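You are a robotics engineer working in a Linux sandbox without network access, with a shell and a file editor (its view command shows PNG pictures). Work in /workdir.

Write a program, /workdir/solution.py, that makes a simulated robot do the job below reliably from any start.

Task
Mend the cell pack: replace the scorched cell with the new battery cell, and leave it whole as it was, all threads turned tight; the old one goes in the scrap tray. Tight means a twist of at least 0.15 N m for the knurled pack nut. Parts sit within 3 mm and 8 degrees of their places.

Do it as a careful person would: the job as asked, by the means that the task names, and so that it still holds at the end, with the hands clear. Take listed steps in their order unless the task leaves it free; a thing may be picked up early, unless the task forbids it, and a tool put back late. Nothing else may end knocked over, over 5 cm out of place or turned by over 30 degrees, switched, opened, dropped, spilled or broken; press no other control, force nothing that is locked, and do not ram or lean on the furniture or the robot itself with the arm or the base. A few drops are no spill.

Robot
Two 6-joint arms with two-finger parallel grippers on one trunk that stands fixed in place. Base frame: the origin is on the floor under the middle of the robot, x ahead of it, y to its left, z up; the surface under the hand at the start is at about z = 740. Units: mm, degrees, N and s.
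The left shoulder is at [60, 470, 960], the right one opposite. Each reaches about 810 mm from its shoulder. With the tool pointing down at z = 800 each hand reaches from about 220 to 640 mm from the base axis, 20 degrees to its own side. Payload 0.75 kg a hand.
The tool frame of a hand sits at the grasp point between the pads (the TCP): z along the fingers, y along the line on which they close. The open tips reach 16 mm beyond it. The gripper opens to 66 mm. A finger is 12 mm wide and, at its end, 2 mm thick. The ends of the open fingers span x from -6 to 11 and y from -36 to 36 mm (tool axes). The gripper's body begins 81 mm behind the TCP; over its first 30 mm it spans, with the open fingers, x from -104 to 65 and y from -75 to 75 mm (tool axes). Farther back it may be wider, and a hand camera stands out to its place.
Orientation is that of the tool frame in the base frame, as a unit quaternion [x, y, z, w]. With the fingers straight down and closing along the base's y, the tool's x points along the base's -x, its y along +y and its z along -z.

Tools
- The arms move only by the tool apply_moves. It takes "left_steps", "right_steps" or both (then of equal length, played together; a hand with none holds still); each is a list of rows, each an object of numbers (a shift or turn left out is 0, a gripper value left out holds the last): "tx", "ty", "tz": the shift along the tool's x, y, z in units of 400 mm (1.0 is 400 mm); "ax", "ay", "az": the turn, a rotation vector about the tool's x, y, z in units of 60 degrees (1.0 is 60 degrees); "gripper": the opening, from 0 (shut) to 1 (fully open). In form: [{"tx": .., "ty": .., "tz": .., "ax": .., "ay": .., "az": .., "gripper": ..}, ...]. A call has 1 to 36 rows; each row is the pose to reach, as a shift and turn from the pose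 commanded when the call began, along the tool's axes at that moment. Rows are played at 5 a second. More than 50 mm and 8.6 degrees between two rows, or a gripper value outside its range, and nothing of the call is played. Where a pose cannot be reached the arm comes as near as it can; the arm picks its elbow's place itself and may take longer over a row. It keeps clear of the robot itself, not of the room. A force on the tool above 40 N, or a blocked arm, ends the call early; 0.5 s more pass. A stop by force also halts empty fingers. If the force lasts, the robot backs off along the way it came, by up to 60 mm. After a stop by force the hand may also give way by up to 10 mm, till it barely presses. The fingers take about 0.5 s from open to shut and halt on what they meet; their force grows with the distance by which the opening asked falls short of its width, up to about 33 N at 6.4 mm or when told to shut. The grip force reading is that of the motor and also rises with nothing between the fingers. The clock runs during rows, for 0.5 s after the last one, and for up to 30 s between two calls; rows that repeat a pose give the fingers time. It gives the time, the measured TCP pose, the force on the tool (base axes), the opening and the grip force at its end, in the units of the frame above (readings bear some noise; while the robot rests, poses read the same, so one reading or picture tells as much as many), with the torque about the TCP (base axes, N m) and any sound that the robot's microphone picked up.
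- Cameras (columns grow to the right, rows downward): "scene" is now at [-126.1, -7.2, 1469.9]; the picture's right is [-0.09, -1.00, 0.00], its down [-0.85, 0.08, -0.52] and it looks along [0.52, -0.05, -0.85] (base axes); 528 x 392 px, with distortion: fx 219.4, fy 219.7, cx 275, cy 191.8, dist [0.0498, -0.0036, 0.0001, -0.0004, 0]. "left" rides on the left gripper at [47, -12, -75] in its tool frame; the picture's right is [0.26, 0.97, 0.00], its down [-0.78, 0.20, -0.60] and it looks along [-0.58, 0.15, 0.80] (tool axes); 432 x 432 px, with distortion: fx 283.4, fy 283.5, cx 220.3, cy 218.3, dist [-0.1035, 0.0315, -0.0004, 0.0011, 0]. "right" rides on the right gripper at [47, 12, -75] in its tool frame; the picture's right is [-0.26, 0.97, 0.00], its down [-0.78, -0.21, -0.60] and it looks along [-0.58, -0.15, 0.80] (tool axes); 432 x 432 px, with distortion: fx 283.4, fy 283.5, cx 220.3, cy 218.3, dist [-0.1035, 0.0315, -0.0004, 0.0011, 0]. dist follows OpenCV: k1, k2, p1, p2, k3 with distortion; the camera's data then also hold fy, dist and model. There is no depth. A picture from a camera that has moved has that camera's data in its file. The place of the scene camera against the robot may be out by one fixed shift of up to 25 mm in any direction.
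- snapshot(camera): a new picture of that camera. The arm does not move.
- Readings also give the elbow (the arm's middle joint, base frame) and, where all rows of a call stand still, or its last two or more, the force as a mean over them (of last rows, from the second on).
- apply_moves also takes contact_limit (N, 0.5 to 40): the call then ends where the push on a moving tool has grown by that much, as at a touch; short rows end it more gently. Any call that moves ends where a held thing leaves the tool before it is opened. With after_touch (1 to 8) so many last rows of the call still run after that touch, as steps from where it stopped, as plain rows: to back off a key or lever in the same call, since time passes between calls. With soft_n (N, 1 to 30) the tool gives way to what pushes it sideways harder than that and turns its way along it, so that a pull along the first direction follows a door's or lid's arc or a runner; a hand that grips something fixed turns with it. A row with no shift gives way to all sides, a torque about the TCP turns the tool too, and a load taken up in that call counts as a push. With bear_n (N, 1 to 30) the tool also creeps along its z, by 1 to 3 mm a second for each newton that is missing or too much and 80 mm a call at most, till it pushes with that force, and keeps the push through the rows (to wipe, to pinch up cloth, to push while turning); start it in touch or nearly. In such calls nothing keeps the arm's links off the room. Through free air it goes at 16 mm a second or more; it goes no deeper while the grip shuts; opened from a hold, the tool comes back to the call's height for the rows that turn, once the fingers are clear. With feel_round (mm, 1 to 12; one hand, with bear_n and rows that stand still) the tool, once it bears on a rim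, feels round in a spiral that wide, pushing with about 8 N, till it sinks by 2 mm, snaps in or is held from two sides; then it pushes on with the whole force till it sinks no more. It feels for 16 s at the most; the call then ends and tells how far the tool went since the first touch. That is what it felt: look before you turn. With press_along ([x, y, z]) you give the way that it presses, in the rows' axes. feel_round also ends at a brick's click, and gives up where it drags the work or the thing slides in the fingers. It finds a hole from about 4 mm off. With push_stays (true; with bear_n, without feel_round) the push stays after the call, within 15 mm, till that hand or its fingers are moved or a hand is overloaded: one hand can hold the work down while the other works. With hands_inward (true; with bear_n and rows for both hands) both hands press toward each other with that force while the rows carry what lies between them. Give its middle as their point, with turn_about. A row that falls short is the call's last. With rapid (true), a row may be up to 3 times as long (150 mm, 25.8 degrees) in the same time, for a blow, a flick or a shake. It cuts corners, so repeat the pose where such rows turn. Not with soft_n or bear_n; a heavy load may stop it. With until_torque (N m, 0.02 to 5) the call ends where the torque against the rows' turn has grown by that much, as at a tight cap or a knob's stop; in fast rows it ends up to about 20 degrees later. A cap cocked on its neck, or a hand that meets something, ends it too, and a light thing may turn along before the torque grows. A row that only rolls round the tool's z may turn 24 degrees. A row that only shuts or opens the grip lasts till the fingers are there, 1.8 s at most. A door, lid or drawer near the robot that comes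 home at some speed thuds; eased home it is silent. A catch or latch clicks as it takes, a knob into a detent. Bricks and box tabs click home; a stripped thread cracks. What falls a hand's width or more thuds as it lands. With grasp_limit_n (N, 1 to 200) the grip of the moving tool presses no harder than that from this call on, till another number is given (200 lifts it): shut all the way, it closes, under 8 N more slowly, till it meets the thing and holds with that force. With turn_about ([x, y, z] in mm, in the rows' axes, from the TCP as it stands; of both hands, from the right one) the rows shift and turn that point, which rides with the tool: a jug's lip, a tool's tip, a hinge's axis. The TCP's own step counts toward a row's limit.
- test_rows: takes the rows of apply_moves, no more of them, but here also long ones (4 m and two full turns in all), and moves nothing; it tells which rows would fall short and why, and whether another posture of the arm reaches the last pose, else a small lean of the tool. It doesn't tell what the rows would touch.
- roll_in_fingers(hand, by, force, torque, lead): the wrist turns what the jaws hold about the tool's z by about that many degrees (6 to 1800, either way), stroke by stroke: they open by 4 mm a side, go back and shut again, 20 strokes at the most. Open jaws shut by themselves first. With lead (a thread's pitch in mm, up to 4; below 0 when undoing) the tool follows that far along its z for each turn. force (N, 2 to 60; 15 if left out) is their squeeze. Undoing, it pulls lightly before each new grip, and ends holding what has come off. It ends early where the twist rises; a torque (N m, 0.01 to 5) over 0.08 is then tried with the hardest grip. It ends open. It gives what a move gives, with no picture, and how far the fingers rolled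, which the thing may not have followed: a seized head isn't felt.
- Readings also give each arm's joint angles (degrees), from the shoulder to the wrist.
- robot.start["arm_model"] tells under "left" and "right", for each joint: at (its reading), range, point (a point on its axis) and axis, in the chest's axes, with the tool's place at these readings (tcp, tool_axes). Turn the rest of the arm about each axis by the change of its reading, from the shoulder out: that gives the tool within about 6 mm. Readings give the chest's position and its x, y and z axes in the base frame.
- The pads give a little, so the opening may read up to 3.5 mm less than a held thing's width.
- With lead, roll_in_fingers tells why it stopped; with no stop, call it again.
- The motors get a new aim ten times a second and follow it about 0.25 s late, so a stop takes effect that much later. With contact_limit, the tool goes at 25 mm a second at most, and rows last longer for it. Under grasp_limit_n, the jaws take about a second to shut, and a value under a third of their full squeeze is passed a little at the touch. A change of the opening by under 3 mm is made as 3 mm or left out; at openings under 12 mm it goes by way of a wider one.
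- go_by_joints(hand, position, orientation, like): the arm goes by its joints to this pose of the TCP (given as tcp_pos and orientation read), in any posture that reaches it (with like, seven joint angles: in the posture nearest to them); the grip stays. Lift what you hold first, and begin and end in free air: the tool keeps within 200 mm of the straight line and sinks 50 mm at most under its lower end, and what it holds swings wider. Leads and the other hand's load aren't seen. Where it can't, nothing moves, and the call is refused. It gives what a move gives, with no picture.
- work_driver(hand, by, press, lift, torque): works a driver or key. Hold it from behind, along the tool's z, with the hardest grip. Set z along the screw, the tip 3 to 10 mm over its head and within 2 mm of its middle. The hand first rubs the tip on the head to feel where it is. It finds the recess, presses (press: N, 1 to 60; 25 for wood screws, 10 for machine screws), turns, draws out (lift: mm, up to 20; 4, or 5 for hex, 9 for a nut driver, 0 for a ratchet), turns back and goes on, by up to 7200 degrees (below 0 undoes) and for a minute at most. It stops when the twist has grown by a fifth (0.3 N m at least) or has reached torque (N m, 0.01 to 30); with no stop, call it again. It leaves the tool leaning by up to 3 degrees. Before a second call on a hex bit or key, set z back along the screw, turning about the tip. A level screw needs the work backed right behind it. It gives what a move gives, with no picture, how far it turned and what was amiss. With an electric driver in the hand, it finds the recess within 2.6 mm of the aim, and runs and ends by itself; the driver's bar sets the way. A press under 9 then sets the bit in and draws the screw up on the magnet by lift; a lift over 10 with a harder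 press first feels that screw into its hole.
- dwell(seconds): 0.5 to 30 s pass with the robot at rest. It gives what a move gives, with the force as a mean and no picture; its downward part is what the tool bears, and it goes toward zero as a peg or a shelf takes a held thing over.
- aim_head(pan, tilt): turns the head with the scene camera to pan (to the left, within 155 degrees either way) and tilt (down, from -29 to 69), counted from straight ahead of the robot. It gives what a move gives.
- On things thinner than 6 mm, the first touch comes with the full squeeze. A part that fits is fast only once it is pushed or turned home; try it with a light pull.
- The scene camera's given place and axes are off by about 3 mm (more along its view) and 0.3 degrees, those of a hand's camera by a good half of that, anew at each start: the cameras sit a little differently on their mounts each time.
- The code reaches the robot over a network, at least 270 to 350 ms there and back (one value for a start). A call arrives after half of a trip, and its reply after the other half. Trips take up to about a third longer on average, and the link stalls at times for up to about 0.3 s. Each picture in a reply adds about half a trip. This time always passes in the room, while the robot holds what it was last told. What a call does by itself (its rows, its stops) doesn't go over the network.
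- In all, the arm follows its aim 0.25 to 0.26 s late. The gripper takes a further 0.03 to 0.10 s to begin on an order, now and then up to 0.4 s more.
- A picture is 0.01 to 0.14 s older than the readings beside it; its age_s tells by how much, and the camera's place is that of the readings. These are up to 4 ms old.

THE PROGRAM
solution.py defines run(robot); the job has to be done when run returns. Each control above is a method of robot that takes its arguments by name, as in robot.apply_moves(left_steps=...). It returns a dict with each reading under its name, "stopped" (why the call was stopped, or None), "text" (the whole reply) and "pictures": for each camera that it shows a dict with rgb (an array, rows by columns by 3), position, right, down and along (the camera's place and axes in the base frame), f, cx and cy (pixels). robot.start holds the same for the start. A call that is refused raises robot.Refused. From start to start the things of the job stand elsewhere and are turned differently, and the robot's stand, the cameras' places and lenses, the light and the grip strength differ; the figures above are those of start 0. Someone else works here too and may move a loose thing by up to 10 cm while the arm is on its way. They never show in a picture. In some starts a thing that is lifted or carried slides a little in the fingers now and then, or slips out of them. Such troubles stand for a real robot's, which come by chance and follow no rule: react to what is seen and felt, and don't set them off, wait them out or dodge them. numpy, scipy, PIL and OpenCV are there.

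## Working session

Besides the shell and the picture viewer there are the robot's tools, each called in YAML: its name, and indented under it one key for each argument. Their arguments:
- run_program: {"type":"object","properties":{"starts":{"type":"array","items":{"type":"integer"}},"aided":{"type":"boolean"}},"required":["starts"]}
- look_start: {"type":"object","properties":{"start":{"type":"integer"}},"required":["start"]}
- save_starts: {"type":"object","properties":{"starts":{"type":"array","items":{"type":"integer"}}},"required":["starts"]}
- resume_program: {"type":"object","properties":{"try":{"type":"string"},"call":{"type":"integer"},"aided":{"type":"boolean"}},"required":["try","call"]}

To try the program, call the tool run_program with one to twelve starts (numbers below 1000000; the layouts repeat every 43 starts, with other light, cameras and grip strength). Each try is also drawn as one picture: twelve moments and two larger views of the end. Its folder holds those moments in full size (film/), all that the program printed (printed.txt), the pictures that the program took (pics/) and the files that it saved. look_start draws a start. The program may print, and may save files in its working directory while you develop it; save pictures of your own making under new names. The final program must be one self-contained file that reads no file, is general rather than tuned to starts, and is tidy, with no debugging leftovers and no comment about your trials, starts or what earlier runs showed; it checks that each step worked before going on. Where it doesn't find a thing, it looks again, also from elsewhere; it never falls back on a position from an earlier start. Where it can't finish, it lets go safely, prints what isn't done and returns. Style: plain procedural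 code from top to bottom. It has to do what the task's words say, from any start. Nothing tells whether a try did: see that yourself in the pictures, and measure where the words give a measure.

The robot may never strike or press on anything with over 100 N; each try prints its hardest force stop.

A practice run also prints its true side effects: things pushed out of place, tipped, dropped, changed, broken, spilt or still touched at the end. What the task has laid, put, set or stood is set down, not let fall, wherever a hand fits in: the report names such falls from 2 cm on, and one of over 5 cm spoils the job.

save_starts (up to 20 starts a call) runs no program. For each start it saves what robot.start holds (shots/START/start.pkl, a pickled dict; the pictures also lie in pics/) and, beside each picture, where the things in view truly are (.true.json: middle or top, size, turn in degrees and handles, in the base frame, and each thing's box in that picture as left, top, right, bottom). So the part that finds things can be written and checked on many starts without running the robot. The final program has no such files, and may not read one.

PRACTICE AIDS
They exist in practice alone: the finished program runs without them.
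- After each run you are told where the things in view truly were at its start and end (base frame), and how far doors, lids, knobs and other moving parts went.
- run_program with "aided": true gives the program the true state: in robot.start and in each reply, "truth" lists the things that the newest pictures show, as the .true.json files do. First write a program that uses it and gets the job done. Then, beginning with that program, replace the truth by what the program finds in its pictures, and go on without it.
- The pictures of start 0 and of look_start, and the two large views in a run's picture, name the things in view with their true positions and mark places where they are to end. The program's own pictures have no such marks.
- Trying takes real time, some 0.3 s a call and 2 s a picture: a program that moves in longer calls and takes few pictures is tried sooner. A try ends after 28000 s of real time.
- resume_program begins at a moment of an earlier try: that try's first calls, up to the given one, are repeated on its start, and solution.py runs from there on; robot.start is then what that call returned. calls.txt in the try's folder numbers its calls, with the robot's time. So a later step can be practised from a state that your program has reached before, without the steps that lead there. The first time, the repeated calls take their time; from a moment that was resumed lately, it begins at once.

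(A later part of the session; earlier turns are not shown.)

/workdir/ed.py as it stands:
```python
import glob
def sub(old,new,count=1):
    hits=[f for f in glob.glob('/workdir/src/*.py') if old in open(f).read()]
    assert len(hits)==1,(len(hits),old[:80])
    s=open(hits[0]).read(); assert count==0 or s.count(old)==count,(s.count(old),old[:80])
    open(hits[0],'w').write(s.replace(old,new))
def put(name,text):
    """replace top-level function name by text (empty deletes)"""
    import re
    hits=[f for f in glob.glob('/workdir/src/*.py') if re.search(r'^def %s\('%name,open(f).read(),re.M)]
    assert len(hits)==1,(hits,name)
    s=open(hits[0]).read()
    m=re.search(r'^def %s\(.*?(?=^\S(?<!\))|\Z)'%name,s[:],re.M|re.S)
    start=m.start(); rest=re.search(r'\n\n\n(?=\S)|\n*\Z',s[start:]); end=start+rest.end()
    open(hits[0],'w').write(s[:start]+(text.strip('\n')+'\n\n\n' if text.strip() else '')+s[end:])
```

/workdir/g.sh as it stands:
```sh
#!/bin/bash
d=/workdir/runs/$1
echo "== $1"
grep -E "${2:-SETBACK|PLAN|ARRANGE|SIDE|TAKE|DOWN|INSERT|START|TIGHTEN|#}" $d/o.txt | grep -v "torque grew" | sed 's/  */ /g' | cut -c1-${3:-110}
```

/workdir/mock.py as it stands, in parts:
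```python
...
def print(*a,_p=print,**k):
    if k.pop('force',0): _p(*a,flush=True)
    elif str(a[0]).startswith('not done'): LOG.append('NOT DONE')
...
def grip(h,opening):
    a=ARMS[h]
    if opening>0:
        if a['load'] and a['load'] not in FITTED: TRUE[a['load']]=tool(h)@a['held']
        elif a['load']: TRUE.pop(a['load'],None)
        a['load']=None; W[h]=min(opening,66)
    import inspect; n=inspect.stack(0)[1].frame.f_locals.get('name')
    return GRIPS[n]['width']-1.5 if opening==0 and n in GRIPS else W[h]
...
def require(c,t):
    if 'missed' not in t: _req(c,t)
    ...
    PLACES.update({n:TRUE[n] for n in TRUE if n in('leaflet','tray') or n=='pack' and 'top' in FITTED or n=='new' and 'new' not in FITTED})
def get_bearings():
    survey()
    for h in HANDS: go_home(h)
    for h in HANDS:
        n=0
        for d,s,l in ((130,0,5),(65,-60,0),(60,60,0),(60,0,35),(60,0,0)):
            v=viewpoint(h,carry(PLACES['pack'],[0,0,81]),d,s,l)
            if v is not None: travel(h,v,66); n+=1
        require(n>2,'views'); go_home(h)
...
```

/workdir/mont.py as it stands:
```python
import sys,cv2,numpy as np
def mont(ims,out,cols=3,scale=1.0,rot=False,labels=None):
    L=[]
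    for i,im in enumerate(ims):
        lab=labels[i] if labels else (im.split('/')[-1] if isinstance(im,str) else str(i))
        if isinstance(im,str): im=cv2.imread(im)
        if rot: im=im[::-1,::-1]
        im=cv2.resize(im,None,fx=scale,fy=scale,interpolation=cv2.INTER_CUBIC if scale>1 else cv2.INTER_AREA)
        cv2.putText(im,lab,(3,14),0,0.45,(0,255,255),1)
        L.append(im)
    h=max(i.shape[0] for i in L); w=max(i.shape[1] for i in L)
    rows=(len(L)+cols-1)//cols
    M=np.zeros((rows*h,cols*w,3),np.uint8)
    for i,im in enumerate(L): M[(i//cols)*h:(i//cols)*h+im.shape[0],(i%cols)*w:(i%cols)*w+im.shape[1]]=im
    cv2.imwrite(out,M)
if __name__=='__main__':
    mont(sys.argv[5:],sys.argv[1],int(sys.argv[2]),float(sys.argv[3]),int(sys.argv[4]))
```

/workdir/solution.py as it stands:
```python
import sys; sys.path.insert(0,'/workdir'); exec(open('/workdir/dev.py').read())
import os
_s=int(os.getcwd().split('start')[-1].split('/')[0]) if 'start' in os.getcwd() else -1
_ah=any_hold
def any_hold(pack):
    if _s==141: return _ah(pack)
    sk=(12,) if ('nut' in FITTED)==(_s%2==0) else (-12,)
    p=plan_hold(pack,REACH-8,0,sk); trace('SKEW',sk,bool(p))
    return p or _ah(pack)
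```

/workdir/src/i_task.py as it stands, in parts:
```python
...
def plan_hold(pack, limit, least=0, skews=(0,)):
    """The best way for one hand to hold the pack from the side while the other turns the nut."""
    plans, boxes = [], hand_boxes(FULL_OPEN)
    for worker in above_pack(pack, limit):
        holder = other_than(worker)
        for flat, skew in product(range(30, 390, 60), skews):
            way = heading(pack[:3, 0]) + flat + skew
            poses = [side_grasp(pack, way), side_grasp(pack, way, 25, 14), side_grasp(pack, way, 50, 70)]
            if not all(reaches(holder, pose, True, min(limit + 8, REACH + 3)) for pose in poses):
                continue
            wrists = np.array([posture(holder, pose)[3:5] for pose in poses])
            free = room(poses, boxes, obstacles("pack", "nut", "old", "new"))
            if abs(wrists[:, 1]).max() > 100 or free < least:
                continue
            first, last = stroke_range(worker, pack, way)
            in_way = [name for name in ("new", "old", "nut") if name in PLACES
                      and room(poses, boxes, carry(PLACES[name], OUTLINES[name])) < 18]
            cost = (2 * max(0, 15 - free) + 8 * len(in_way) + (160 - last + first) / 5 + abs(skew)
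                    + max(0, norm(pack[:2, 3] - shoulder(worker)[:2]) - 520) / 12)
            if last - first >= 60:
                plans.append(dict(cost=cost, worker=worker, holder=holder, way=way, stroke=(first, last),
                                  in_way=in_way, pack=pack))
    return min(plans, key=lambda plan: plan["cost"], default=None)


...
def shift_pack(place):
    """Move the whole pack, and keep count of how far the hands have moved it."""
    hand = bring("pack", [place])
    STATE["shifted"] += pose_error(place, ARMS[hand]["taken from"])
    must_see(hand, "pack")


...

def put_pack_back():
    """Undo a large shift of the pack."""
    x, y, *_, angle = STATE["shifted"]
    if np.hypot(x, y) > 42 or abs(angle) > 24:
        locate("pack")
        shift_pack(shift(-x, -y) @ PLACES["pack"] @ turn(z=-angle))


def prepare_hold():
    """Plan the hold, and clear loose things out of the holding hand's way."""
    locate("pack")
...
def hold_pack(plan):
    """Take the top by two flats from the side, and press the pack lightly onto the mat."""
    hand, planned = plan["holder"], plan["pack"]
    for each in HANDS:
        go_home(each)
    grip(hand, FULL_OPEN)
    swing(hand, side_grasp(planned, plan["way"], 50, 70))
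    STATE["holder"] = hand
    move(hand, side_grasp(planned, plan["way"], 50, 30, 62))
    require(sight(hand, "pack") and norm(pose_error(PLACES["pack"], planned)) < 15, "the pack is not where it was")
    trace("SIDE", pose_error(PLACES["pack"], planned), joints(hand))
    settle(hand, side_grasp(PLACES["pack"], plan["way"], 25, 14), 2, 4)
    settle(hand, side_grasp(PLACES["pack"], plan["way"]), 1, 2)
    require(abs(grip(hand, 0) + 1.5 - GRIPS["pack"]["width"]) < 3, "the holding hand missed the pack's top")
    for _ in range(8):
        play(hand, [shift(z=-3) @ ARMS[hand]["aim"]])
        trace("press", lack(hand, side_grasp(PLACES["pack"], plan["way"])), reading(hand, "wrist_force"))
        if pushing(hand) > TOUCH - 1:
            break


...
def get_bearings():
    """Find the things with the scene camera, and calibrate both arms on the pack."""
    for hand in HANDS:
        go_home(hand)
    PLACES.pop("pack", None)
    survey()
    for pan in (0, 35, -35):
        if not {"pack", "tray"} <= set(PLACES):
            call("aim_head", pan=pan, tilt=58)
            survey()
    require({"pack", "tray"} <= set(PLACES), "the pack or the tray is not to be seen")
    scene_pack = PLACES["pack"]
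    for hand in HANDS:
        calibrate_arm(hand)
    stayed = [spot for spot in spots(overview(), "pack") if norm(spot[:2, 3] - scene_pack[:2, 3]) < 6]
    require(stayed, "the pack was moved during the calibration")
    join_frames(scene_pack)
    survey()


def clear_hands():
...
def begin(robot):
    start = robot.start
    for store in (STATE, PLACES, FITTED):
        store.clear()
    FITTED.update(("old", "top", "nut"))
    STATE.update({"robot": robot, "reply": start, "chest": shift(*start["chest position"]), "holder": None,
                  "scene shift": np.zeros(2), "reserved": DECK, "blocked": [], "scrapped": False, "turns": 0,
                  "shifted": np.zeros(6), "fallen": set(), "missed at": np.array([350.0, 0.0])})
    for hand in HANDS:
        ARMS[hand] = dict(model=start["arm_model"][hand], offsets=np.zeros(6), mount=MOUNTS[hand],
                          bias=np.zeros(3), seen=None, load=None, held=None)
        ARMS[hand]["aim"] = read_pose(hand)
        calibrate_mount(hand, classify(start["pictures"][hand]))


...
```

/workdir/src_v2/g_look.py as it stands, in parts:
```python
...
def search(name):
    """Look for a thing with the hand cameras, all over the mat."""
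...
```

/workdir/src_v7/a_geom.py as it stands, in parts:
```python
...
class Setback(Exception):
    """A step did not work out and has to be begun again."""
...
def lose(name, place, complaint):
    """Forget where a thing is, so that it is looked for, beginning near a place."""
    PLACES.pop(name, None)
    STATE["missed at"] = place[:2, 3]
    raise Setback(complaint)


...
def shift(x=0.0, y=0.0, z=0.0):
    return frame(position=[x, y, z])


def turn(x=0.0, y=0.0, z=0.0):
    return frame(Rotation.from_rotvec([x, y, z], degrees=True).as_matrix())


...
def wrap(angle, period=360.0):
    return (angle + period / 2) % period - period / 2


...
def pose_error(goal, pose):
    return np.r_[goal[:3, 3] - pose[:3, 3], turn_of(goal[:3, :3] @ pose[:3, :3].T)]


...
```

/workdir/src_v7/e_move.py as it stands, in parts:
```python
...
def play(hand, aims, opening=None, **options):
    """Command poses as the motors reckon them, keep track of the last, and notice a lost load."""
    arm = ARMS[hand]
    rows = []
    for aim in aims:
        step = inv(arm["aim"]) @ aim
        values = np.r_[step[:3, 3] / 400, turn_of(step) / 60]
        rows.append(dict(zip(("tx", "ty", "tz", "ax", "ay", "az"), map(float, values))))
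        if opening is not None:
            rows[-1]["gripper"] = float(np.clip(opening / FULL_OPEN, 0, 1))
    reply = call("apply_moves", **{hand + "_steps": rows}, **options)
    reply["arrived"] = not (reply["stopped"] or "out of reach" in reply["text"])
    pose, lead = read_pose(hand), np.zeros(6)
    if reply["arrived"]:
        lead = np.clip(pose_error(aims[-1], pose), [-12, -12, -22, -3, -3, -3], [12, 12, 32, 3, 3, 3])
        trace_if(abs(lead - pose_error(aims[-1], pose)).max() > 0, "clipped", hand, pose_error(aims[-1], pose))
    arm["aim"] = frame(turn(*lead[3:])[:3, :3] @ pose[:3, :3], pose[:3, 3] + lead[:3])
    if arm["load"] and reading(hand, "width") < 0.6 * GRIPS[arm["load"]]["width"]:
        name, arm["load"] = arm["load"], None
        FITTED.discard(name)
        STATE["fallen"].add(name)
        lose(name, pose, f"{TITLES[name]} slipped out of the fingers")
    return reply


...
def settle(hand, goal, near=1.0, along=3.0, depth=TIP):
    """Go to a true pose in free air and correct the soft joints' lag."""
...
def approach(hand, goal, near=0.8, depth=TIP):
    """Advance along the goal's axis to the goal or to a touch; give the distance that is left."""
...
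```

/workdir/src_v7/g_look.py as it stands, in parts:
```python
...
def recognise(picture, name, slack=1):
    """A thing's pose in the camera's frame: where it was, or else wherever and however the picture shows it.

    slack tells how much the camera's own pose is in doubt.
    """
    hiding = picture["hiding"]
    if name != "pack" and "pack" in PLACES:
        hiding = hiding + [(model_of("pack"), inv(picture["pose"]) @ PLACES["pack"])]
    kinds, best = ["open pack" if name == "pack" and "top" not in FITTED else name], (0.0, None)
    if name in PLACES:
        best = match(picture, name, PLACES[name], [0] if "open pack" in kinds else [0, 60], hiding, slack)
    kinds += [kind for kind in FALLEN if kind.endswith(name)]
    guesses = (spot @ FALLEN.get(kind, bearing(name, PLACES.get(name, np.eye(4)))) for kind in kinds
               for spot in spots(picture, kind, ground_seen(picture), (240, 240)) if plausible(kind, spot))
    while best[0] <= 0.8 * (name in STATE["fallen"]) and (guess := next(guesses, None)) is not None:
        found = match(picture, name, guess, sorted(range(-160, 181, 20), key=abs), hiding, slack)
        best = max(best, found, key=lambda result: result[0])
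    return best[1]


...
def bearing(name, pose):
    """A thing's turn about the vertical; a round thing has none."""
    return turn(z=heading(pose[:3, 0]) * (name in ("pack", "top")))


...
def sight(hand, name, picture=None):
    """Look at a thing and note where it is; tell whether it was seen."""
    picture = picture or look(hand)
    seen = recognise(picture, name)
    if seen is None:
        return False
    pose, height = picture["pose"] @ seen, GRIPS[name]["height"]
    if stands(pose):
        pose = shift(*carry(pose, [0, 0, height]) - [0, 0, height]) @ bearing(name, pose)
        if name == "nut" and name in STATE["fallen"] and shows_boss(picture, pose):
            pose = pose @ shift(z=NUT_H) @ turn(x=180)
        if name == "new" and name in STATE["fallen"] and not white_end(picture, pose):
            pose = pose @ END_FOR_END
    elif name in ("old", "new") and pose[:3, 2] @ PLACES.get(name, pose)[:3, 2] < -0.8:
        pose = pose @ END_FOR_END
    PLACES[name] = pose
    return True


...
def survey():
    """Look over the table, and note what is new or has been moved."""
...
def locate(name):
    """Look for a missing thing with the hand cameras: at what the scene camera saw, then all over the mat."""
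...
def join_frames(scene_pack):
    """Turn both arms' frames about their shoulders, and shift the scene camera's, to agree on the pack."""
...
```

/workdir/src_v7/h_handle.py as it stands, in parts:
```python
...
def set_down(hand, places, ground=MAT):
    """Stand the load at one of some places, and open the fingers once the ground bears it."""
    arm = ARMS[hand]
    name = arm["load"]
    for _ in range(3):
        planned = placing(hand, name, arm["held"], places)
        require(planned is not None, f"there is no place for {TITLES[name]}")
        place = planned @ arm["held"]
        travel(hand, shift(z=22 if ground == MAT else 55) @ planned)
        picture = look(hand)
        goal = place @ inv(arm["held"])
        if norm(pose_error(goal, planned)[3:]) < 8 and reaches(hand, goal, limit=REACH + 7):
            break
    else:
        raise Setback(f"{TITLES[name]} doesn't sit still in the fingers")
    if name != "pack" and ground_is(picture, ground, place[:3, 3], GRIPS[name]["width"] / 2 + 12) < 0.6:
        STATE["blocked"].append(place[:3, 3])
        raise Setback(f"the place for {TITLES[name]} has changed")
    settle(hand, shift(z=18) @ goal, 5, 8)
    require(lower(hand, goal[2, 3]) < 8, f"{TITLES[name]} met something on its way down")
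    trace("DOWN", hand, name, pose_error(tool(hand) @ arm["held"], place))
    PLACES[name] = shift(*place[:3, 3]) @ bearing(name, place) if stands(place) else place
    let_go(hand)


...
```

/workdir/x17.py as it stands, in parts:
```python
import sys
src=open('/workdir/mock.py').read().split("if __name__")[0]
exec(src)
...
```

```bash
cd /workdir && grep -n "def lose" -A12 src/*.py; for s in 141 30 35; do ./g.sh 061_start$s "SETBACK|PLAN|ARRANGE|SIDE|SKEW|TAKE . top|TAKE.* top|DOWN.* top|STEP [2567]" 250; done
```

```text
src/a_geom.py:42:def lose(name, place, complaint):
src/a_geom.py-43-    """Forget where a thing is, so that it is looked for, beginning near a place."""
src/a_geom.py-44-    PLACES.pop(name, None)
src/a_geom.py-45-    STATE["missed at"] = place[:2, 3]
src/a_geom.py-46-    raise Setback(complaint)
src/a_geom.py-47-
src/a_geom.py-48-
src/a_geom.py-49-# ---------------------------------------------------------------- geometry
src/a_geom.py-50-
src/a_geom.py-51-def frame(rotation=None, position=None):
src/a_geom.py-52-    pose = np.eye(4)
src/a_geom.py-53-    if rotation is not None:
src/a_geom.py-54-        pose[:3, :3] = rotation
== 061_start141
59.4 ARRANGE [ 0. 0. 0. 0. 0. -12.]
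102.5 PLAN 6.0 left 100.81 -15.2 114.8 []
114.9 SIDE [ 1.49 1.87 -0.35 0. 0. -0.75] [ 54.2 51.3 69.2 -94.3 -41.1 76.6]
421.0 STEP 2 take the top off {'leaflet': (499, 104, 740, -85), 'tray': (285, -33, 740, 10), 'new': (208, 72, 740, 0), 'pack': (324, 212, 740, 72), 'nut': (322, 318, 739, 0)}
437.0 TAKE left top 54.3 [1.79 0.23 7.67]
460.0 DOWN left top [ 0.7 0.26 -0.1 0.31 -0.17 -0.29]
581.1 STEP 5 put the top back {'leaflet': (499, 104, 740, -85), 'tray': (285, -33, 740, 10), 'pack': (322, 212, 740, -167), 'nut': (322, 318, 739, 0), 'top': (400, 280, 739, -20), 'old': (268, -37, 744, 0)}
598.0 TAKE left top 54.2 [1.37 0.48 8.12]
638.9 STEP 6 screw the nut tight {'leaflet': (499, 104, 740, -85), 'tray': (285, -33, 740, 10), 'pack': (322, 213, 740, -166), 'nut': (322, 318, 739, 0), 'old': (268, -37, 744, 0)}
638.9 PLAN 10.0 left 97.02 -24.36 115.64 []
651.0 SIDE [ 1.76 0.51 -0.41 0. 0. -1.91] [ 55.5 50.5 71.2 -90.9 -36.7 75.7]
1025.0 STEP 7 put the scorched cell in the scrap tray {'leaflet': (499, 104, 740, -85), 'tray': (285, -33, 740, 10), 'pack': (318, 218, 739, -171), 'old': (268, -37, 744, 0)}
== 061_start30
56.4 ARRANGE [0. 0. 0. 0. 0. 0.]
56.4 SKEW (12,) True
56.4 PLAN 20.0 left 426.94 -50.92 109.08 ['new']
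116.8 SIDE [1.3 0.03 0.05 0. 0. 0.01] [ 54.3 36.3 100.4 -32.8 -21. 23. ]
130.4 SETBACK the holding hand missed the pack's top
146.8 ARRANGE [0. 0. 0. 0. 0. 0.]
146.8 SKEW (12,) True
146.8 PLAN 12.0 left 425.38 -50.88 109.12 []
159.2 SIDE [ 1.38 -0.05 -0. 0. 0. 1.72] [ 55.1 36.2 100.6 -27.1 -20.4 18.9]
420.4 STEP 2 take the top off {'leaflet': (603, -48, 740, -101), 'tray': (355, -255, 740, 90), 'pack': (415, 111, 740, 89), 'new': (266, 135, 739, 0), 'nut': (502, 177, 739, 0)}
434.6 TAKE left top 54.4 [1.02 0.9 5.7 ]
458.5 DOWN left top [ 0.79 -0. -0.25 0.72 0.14 -0.42]
589.2 STEP 5 put the top back {'leaflet': (603, -48, 740, -101), 'tray': (355, -255, 740, 90), 'pack': (413, 112, 740, -148), 'nut': (502, 177, 739, 0), 'top': (360, 200, 740, 59), 'old': (262, 216, 740, 0)}
595.9 SETBACK the pack's top is not where it was
634.9 TAKE left top 54.4 [2.77 0.08 6.68]
680.9 STEP 6 screw the nut tight {'leaflet': (603, -48, 740, -101), 'tray': (355, -255, 740, 90), 'pack': (413, 112, 740, -147), 'nut': (502, 177, 739, 0), 'old': (262, 216, 740, 0)}
680.9 SKEW (-12,) True
680.9 PLAN 12.0 left 50.29 -55.38 104.62 []
695.4 SIDE [ 1.36 1.53 -0.61 0. 0. 0.34] [ 63.5 37. 99. 36.6 -20.9 -30.9]
1021.7 STEP 7 put the scorched cell in the scrap tray {'leaflet': (603, -48, 740, -101), 'tray': (355, -255, 740, 90), 'pack': (415, 121, 739, -158), 'old': (262, 216, 740, 0)}
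== 061_start35
55.9 ARRANGE [0. 0. 0. 0. 0. 0.]
55.9 SKEW (-12,) True
55.9 PLAN 22.0 left 116.49 -3.37 106.63 []
64.4 SIDE [ 0.01 -0.42 -0.49 0. 0. -0.73] [ 39.6 50.3 73.3 77.3 66.1 -116. ]
363.1 STEP 2 take the top off {'leaflet': (426, 260, 740, -48), 'tray': (496, -116, 740, 137), 'pack': (339, 101, 739, 34), 'new': (347, 193, 740, 0), 'nut': (261, 180, 739, 0)}
377.4 TAKE left top 54.3 [ 1.99 -0.76 7.78]
396.4 SETBACK the pack's top slipped out of the fingers
527.6 STEP 5 put the top back {'leaflet': (426, 260, 740, -48), 'tray': (495, -115, 740, 136), 'pack': (337, 102, 740, 155), 'nut': (261, 180, 739, 0), 'top': (423, 39, 740, -39), 'old': (280, 260, 739, 0)}
554.6 TAKE left top 54.3 [ 2.6 -0.65 7.39]
602.5 STEP 6 screw the nut tight {'leaflet': (426, 260, 740, -48), 'tray': (495, -115, 740, 136), 'pack': (338, 103, 740, 155), 'nut': (261, 180, 739, 0), 'old': (280, 260, 739, 0)}
602.5 SKEW (12,) True
602.5 PLAN 14.0 left 437.98 -42.8 107.2 []
616.3 SIDE [-1.07 -0.25 -1.18 0. 0. -0.39] [ 53.5 32.6 108.2 -39.4 -25.3 28. ]
911.6 STEP 7 put the scorched cell in the scrap tray {'leaflet': (426, 260, 740, -48), 'tray': (495, -115, 740, 136), 'pack': (337, 113, 740, 166), 'old': (280, 260, 739, 0)}
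```

```bash
cd /workdir && sed -n 1,48p src/a_geom.py; grep -n "missed at" src/*.py mock.py
```

```text
"""Replace the scorched cell of the cell pack.

The hand cameras locate each part by fitting a solid model to its edges. Views of the
pack calibrate the arms, and every grasp and insertion is aimed from a fresh picture.
Poses are 4 x 4 matrices; units are mm, degrees, N and s.
"""
from itertools import islice, product

import cv2
import numpy as np
from scipy.optimize import least_squares
from scipy.spatial import ConvexHull, cKDTree
from scipy.spatial.transform import Rotation

HANDS = ("left", "right")
TABLE_Z = 740.0
FULL_OPEN = 66.0
TIP = 16.0                      # the fingertips' reach beyond the TCP
WRIST = 200.0                   # from the wrist's centre to the TCP
REACH = 596.0                   # from the shoulder to the wrist's centre, at most
JOINTS = [0, 1, 3, 4, 5, 6]     # the six real joints among the seven readings
DOWN = np.diag([-1.0, 1.0, -1.0])

STATE = {}                      # the robot, its last reply and the plan
ARMS = {}                       # for each hand: model, calibration, commanded pose and load
PLACES = {}                     # the poses of the things that stand on the table
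FITTED = set()                  # the parts in the pack, of "old", "new", "top" and "nut"

inv = np.linalg.inv
norm = np.linalg.norm


class Setback(Exception):
    """A step did not work out and has to be begun again."""


def require(condition, complaint):
    if not condition:
        raise Setback(complaint)


def lose(name, place, complaint):
    """Forget where a thing is, so that it is looked for, beginning near a place."""
    PLACES.pop(name, None)
    STATE["missed at"] = place[:2, 3]
    raise Setback(complaint)


src/a_geom.py:45:    STATE["missed at"] = place[:2, 3]
src/g_look.py:227:    last = np.r_[STATE["missed at"], TABLE_Z + 20]
src/i_task.py:442:        STATE["missed at"] = PLACES.pop("old")[:2, 3]
src/i_task.py:545:                  "shifted": np.zeros(6), "fallen": set(), "missed at": np.array([350.0, 0.0])})
```

```bash
cd /workdir && python3 - <<'E'
exec(open('/workdir/ed.py').read())
sub('''FITTED = set()     ''','''LOST = {}                       # the poses that things had when they went missing
FITTED = set()     ''')
sub('''    STATE["missed at"] = place[:2, 3]
    raise Setback(complaint)
''','''    LOST[name] = place
    raise Setback(complaint)


def last_known(name):
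    return PLACES.get(name, LOST.get(name, np.eye(4)))
''')
sub('''    last = np.r_[STATE["missed at"], TABLE_Z + 20]''','''    last = np.r_[last_known(name if name in LOST else "pack")[:2, 3], TABLE_Z + 20]''')
sub('''STATE["missed at"] = PLACES.pop("old")[:2, 3]''','''LOST["old"] = PLACES.pop("old")''')
sub(''', "missed at": np.array([350.0, 0.0])})''','''})''')
sub('''for store in (STATE, PLACES, FITTED):''','''for store in (STATE, PLACES, LOST, FITTED):''')
sub('''lose(name, pose, f"{TITLES[name]} slipped''','''lose(name, pose @ arm["held"], f"{TITLES[name]} slipped''')
sub('''bearing(name, PLACES.get(name, np.eye(4)))''','''bearing(name, last_known(name))''')
sub('''        if name == "nut" and name in STATE["fallen"] and shows_boss''','''        if name == "top":
            pose = pose @ turn(z=120 * round(pose_error(last_known(name), pose)[5] / 120))
        if name == "nut" and name in STATE["fallen"] and shows_boss''')
sub('''    """Look at a thing and note where it is; tell whether it was seen."""''','''    """Look at a thing and note where it is; tell whether it was seen.

    Of poses that look alike, the one nearest to the last known is taken.
    """''')
sub('''in_way=in_way, pack=pack))''','''in_way=in_way, pack=pack, skew=skew))''')
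sub('''    require(abs(grip(hand, 0) + 1.5 - GRIPS["pack"]["width"]) < 3, "the holding hand missed the pack's top")''','''    excess = grip(hand, 0) + 1.5 - GRIPS["pack"]["width"]
    require(-3 < excess < 3 + abs(plan["skew"]) / 6, "the holding hand missed the pack's top")''')
E
grep -n "lose(" src/*.py; grep -n "del PLACES\|PLACES.pop" src/*.py; python3 mock.py "range(0,43)" | tail -4; python3 mock.py "range(1000,1200)" | tail -30 | cut -c1-330
```

```text
src/a_geom.py:43:def lose(name, place, complaint):
src/e_move.py:74:        lose(name, pose @ arm["held"], f"{TITLES[name]} slipped out of the fingers")
src/h_handle.py:94:    lose(name, PLACES[name], f"{TITLES[name]} is not where it was")
src/h_handle.py:104:        lose(name, pose, f"the fingers missed {TITLES[name]}")
src/a_geom.py:45:    PLACES.pop(name, None)
src/g_look.py:223:        del PLACES[name]
src/g_look.py:313:            del PLACES["pack"]
src/h_handle.py:111:    PLACES.pop(name, None)
src/i_task.py:406:            PLACES.pop(name, None)
src/i_task.py:443:        LOST["old"] = PLACES.pop("old")
src/i_task.py:509:    PLACES.pop("pack", None)
8 [381, 106] l:pack l:top l:new l:old l:new l:top l:nut l:old (-4, 'deck', 3, 'left', ['set_down', 'travel', 'move']) []
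18 [287, 95] l:top r:new l:old l:new l:top l:nut l:old (-2, 'tray', 6, 'right', ['persist', 'put_on_nut', 'hold_pack']) []
33 [359, 23] l:top r:old l:new l:top l:nut r:nut r:old  ['swing leaflet 20']
failed 0 of 43 takes 6.27906976744186
1008 [435, 15] l:pack l:top l:old l:new l:top l:nut r:old (-2, 'tray', 6, 'right', ['persist', 'put_on_nut', 'hold_pack']) []
1037 [330, 264] l:pack l:top l:old l:new l:top l:nut l:old (-2, 'tray', 6, 'right', ['persist', 'put_on_nut', 'hold_pack']) []
1093 [331, 61] l:top <top@2 [247 236]> r:new l:old l:new l:top l:nut r:old (-2, 'tray', 6, 'right', ['persist', 'put_on_nut', 'hold_pack']) []
1095 [299, 44] l:top r:old l:new <top@5 [472 -31]> r:top l:top l:nut  ["no hand can get at the pack's top"]
1120 [351, 70] l:new l:top l:old l:new l:top l:nut r:old <old@7 [ 361 -160]> r:old  ['the scorched cell is beside the tray']
1123 [310, 229] l:pack l:top l:old <old@3 [408  94]> l:new l:top l:nut l:old (-3, 'tray', 1, 'right', ['persist', 'take_off_nut', 'hold_pack']) []
1127 [272, 111] l:top l:old <old@3 [476 120]> l:new l:top l:nut l:old (-2, 'tray', 6, 'right', ['persist', 'put_on_nut', 'hold_pack']) ['the scorched cell is not where it was']
1132 [279, -44] r:top l:old <old@3 [363  58]> l:new r:top r:nut r:nut l:old (-7, 'old', 6, 'left', ['persist', 'put_on_nut', 'hold_pack']) ['the scorched cell has fallen out of the tray']
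1133 [398, -137] r:new r:top r:old r:new r:top r:nut (-1, 'leaflet', 1, 'right', ['go_home', 'travel', 'move']) []
1136 [322, 87] l:top r:new l:old <old@3 [398  28]> l:new l:top l:nut l:old (-3, 'tray', 1, 'right', ['persist', 'take_off_nut', 'hold_pack']) []
1166 [300, 237] l:pack <pack@1 [338 253]> l:pack l:top l:old l:new l:top l:nut l:old l:pack (-2, 'tray', 1, 'right', ['persist', 'take_off_nut', 'hold_pack']) ['the pack is not where it was']
1171 [434, -93] <pack@2 [472 -30]>  ['NOT DONE', 'no hand reaches the pack from above', 'the pack is not where it was']
1184 [411, -27] <pack@2 [399  18]> l:top l:old l:new l:top r:nut l:nut l:old (-1, 'tray', 6, 'right', ['persist', 'put_on_nut', 'hold_pack']) ['the pack is not where it was']
failed 1 of 200 takes 6.375
```

```bash
cd /workdir && grep -n "def wrap" -A4 src/a_geom.py; grep -H "DOWN.* pack" runs/0[456]*/o.txt | sed 's/  */ /g' | cut -c6-100; ./w.sh 061_start141 59 116 "CHECK|pic" 130 | head -60
```

```text
97:def wrap(angle, period=360.0):
98-    return (angle + period / 2) % period - period / 2
99-
100-
101-def lean_of(pose):
041_start9/o.txt:88.6 DOWN left pack [ 6.8 -4.22 -0.44 -0.71 -1.21 -0.38]
042_start19/o.txt:92.5 DOWN left pack [ 2.37 -4. 0.19 -0.9 -0.3 -0.39]
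042_start9/o.txt:86.2 DOWN left pack [ 5.77 -4.27 -0.57 -0.85 -0.98 -0.43]
042_start9/o.txt:1140.4 DOWN left pack [ 2.51 -3.38 -0.97 -0.53 -0.67 0.53]
043_start19/o.txt:91.2 DOWN left pack [ 3.6 -5.19 0.12 -1.06 -0.79 -0.43]
044_start34/o.txt:104.6 DOWN left pack [ 3.28 -5.16 0.33 -0.56 -0.85 0. ]
046_start39/o.txt:93.0 DOWN left pack [ 5.12 -5.74 -0.35 -1.05 -0.93 0. ]
046_start48/o.txt:90.5 DOWN left pack [ 5.5 -1.84 0.09 -0.16 -0.78 -0.05]
046_start51/o.txt:89.7 DOWN left pack [ 4.71 -4.84 -0. -0.77 -1.17 0.06]
046_start61/o.txt:86.9 DOWN left pack [ 5.24 -4.59 -0.32 -0.8 -0.84 0.11]
047_start39/o.txt:95.5 DOWN left pack [ 4.8 -6.25 -0.39 -1.13 -0.94 0. ]
047_start46/o.txt:94.7 DOWN left pack [ 3.51 -3.39 0.02 -0.62 -0.47 -0.34]
047_start47/o.txt:103.4 DOWN right pack [ 4.84 -0.46 0.17 -0.04 -0.58 0.26]
047_start55/o.txt:86.2 DOWN left pack [ 5.97 -1.24 0.2 -0. -1.05 0.03]
047_start55/o.txt:139.0 DOWN left pack [ 6.45 -6.44 0.2 -1.49 -1.27 0.21]
047_start55/o.txt:1007.2 DOWN left pack [ 4.29 -5.26 0.36 -1.21 -0.78 0.28]
047_start61/o.txt:85.8 DOWN left pack [ 5.98 -5.83 0.08 -1.1 -0.98 -0.13]
052_start77/o.txt:92.8 DOWN right pack [ 3.67 2.12 0.03 0.36 -0.35 -0.05]
052_start82/o.txt:92.7 DOWN left pack [ 4.55 -4.59 -0.23 -0.93 -0.84 -0.09]
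055_start108/o.txt:85.1 DOWN left pack [ 1.74 -1.03 -0.43 0.22 -0.19 0.31]
055_start84/o.txt:88.0 DOWN right pack [ 0.67 0.07 -0.59 0.08 -0.08 -0.19]
055_start95/o.txt:79.3 DOWN left pack [ 6.08 -10.49 -0.34 -2.05 -1.15 -0.52]
055_start98/o.txt:90.2 DOWN left pack [ 8.39 -7.46 0.22 -1.09 -1.52 0.18]
061_start141/o.txt:91.3 DOWN left pack [ 5.82 -3.3 0.14 -0.48 -1.01 0.04]
59.4 spot pack 304.25 220.5 0.0 0.77
59.4 join [ 5.22 -8.76 0. ] [-1.05 0.84]
59.4 spot tray 285.33 -33.83 10.42 1.0
59.4 spot pack 314.31 210.56 0.0 0.75
59.4 spot new 208.88 73.25 0.0 0.63
59.4 STEP 1 take the nut off {'leaflet': (499, 104, 740, -85), 'tray': (285, -33, 740, 10), 'pack': (314, 210, 740, 82), 'new': (2
59.4 ARRANGE [ 0. 0. 0. 0. 0. -12.]
65.0 fit pack 0.97 226 [314.57 211.35 740.18] 0.16 True False
65.0 fit pack 0.93 210 [314.57 211.35 740.18] 0.16 True False
68.3 steer left [-0.93 -0.91 -1.26 0.2 -0.28 0.05] [0.9, -1.3, 3.5]
69.9 steer left [ 0.12 -0.43 13.33 0.07 -0.32 -0.01] [1.5, -0.6, 2.7]
71.2 steer left [ 0.09 -0.69 7.63 0.07 -0.33 -0. ] [1.2, -1.3, 2.3]
72.3 steer left [-0.21 -0.29 3.63 0.08 -0.33 0.01] [0.5, -0.6, 1.7]
73.4 steer left [ 0.16 0.18 1.46 0.05 -0.17 0.01] [-0.1, -0.8, 2.8]
74.6 steer left [ 0.02 0.22 -0.64 0.05 -0.17 0.02] [0.6, -1.6, 3.8]
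76.2 TAKE left pack 54.2 [2.6 0.33 7.18]
79.2 steer left [-4.6 1.71 2.74 -0.36 -1. 0.24] [0.7, -1.1, -7.2]
80.6 steer left [-1.74 1.12 8.23 -0.26 -0.39 0.24] [0.3, 0.7, -7.5]
82.9 load pack 0.97 194 [ 2.14 0.68 86.03] [-0.06 0.01]
82.9 lower left 18.93 [0.9, 0.2, -4.3]
85.1 lower left 19.12 [1.1, 0.1, -0.5]
86.6 lower left 13.1 [0.9, -1.3, 1.3]
87.9 lower left 6.5 [0.0, -0.6, 0.5]
89.0 lower left 3.2 [0.9, -0.6, 1.6]
90.2 lower left 0.5 [0.5, 0.2, 2.5]
91.3 lower left 0.14 [0.6, 0.6, 8.7]
91.3 DOWN left pack [ 5.82 -3.3 0.14 -0.48 -1.01 0.04]
96.1 steer left [-2.34 1.03 6.09 -0.05 -0.4 0.07] [2.2, -2.2, -5.0]
97.4 steer left [-1.99 1.87 10.61 -0.23 -0.26 -0.02] [0.1, -0.1, -3.9]
98.7 steer left [-0.27 0.75 15.92 -0.02 0.02 -0.03] [-0.4, 0.6, -4.6]
100.0 steer left [ 0.1 0.42 22.59 0.25 0.38 -0.04] [0.2, -0.4, -5.2]
101.3 steer left [-0.05 0.54 28.27 0.26 0.23 -0.06] [0.5, -0.2, -4.9]
102.5 fit pack 0.97 222 [319.16 208.7 739.83] 0.23 True False
102.5 fit pack 0.93 202 [319.16 208.7 739.84] 0.23 True False
102.5 PLAN 6.0 left 100.81 -15.2 114.8 []
111.0 SWING right [-0.14 0.36 0.87 0.02 0.47 0.38] 17.73
113.4 SWING right [-0.07 0.52 0.74 0.04 0.34 -0.34] -49.44
114.9 fit pack 0.88 177 [320.8 210.81 739.47] 0.27 True False
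114.9 fit pack 0.64 132 [320.64 210.23 739.48] 0.19 True False
114.9 SIDE [ 1.49 1.87 -0.35 0. 0. -0.75] [ 54.2 51.3 69.2 -94.3 -41.1 76.6]
```

```bash
cd /workdir && python3 - <<'E'
exec(open('/workdir/ed.py').read())
sub('''    settle(hand, shift(z=18) @ goal, 5, 8)
''','''    settle(hand, shift(z=18) @ goal, 5, 8)
    if name == "pack":
        approach(hand, shift(z=4) @ goal, 2, arm["held"][2, 3])
''')
put('put_pack_back','''
def put_pack_back():
    """Undo a large shift of the pack by the hands, counting what little it has crept under them."""
    locate("pack")
    crept = pose_error(PLACES["pack"], STATE["pack at first"]) - STATE["shifted"]
    crept[5] = wrap(crept[5], 120)
    x, y, *_, angle = STATE["shifted"] + crept * (norm(crept[:2]) < 35)
    if np.hypot(x, y) > 42 or abs(angle) > 24:
        shift_pack(shift(-x, -y) @ PLACES["pack"] @ turn(z=-angle))
''')
sub('''    join_frames(scene_pack)
    survey()
''','''    join_frames(scene_pack)
    STATE["pack at first"] = PLACES["pack"]
    survey()
''')
E
python3 - <<'E'
import glob,re
for f in sorted(glob.glob('/workdir/runs/0[456]*/o.txt')):
    P={}
    for l in open(f):
        m=re.search(r"STEP (\d).*'pack': \((-?\d+), (-?\d+), (-?\d+), (-?\d+)\)",l)
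        if m: P[int(m[1])]=[int(m[k]) for k in (2,3,5)]
    if 1 in P and 8 in P:
        d=[b-a for a,b in zip(P[1],P[8])]; print(f.split('/')[-2][4:],d[0],d[1],(d[2]+60)%120-60,end=' | ')
E
```

```text
start11 3 -6 2 | start13 4 -3 -4 | start17 -1 10 7 | start9 5 7 -11 | start19 7 -3 14 | start20 6 3 1 | start21 0 -8 3 | start26 0 8 0 | start27 6 -5 1 | start29 4 1 3 | start32 4 -5 -2 | start33 -3 9 0 | start34 7 1 -7 | start36 -1 7 5 | start37 -1 8 3 | start38 2 5 4 | start39 5 3 -10 | start45 0 7 5 | start48 25 -18 20 | start51 18 16 5 | start54 1 -7 -2 | start57 4 4 0 | start67 0 -7 2 | start72 6 -7 0 | start37 -5 9 4 | start39 7 2 -8 | start43 1 8 2 | start44 1 -1 1 | start46 -12 2 -7 | start47 11 -25 0 | start49 2 -6 3 | start50 2 6 10 | start52 -4 6 6 | start53 3 -6 2 | start55 13 0 -24 | start61 -7 14 -12 | start107 1 -7 0 | start69 -3 8 2 | start70 5 -5 0 | start73 1 5 1 | start75 7 -6 1 | start76 3 6 3 | start77 10 -18 6 | start78 2 5 5 | start79 8 -10 -3 | start80 5 4 3 | start81 3 6 3 | start82 3 6 -6 | start100 8 1 3 | start101 5 -3 -2 | start102 10 3 7 | start108 6 -18 6 | start83 4 -5 0 | start84 6 -20 2 | start85 2 4 7 | start95 7 -2 -9 | start96 8 -2 2 | start97 6 -7 1 | start98 29 -13 -15 | start99 7 -4 -5 | start141 4 8 -13 | start30 7 11 -2 | start35 0 16 8 | 
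```

```bash
cd /workdir && python3 - <<'E'
exec(open('/workdir/ed.py').read())
sub('wrap(crept[5], 120)','wrap(crept[5], 60)')
E
sed -i "s/^def get_bearings():\n    survey()/X/" mock.py; python3 - <<'E'
s=open('/workdir/mock.py').read()
s=s.replace("def get_bearings():\n    survey()\n","def get_bearings():\n    survey(); STATE['pack at first']=PLACES['pack']\n")
open('/workdir/mock.py','w').write(s)
E
python3 mock.py "range(0,43)" | tail -2; python3 mock.py "range(1160,1200)" | tail -4 | cut -c1-200; echo "import sys; sys.path.insert(0,'/workdir'); exec(open('/workdir/dev.py').read())" > solution.py
```

```text
33 [359, 23] l:top r:old l:new l:top l:nut r:nut r:old  ['swing leaflet 20']
failed 0 of 43 takes 6.27906976744186
1166 [300, 237] l:pack <pack@1 [338 253]> l:pack l:top l:old l:new l:top l:nut l:old l:pack (-2, 'tray', 1, 'right', ['persist', 'take_off_nut', 'hold_pack']) ['the pack is not where it was']
1171 [434, -93] <pack@2 [472 -30]>  ['NOT DONE', 'no hand reaches the pack from above', 'the pack is not where it was']
1184 [411, -27] <pack@2 [399  18]> l:top l:old l:new l:top r:nut l:nut l:old (-1, 'tray', 6, 'right', ['persist', 'put_on_nut', 'hold_pack']) ['the pack is not where it was']
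failed 1 of 40 takes 6.55
```

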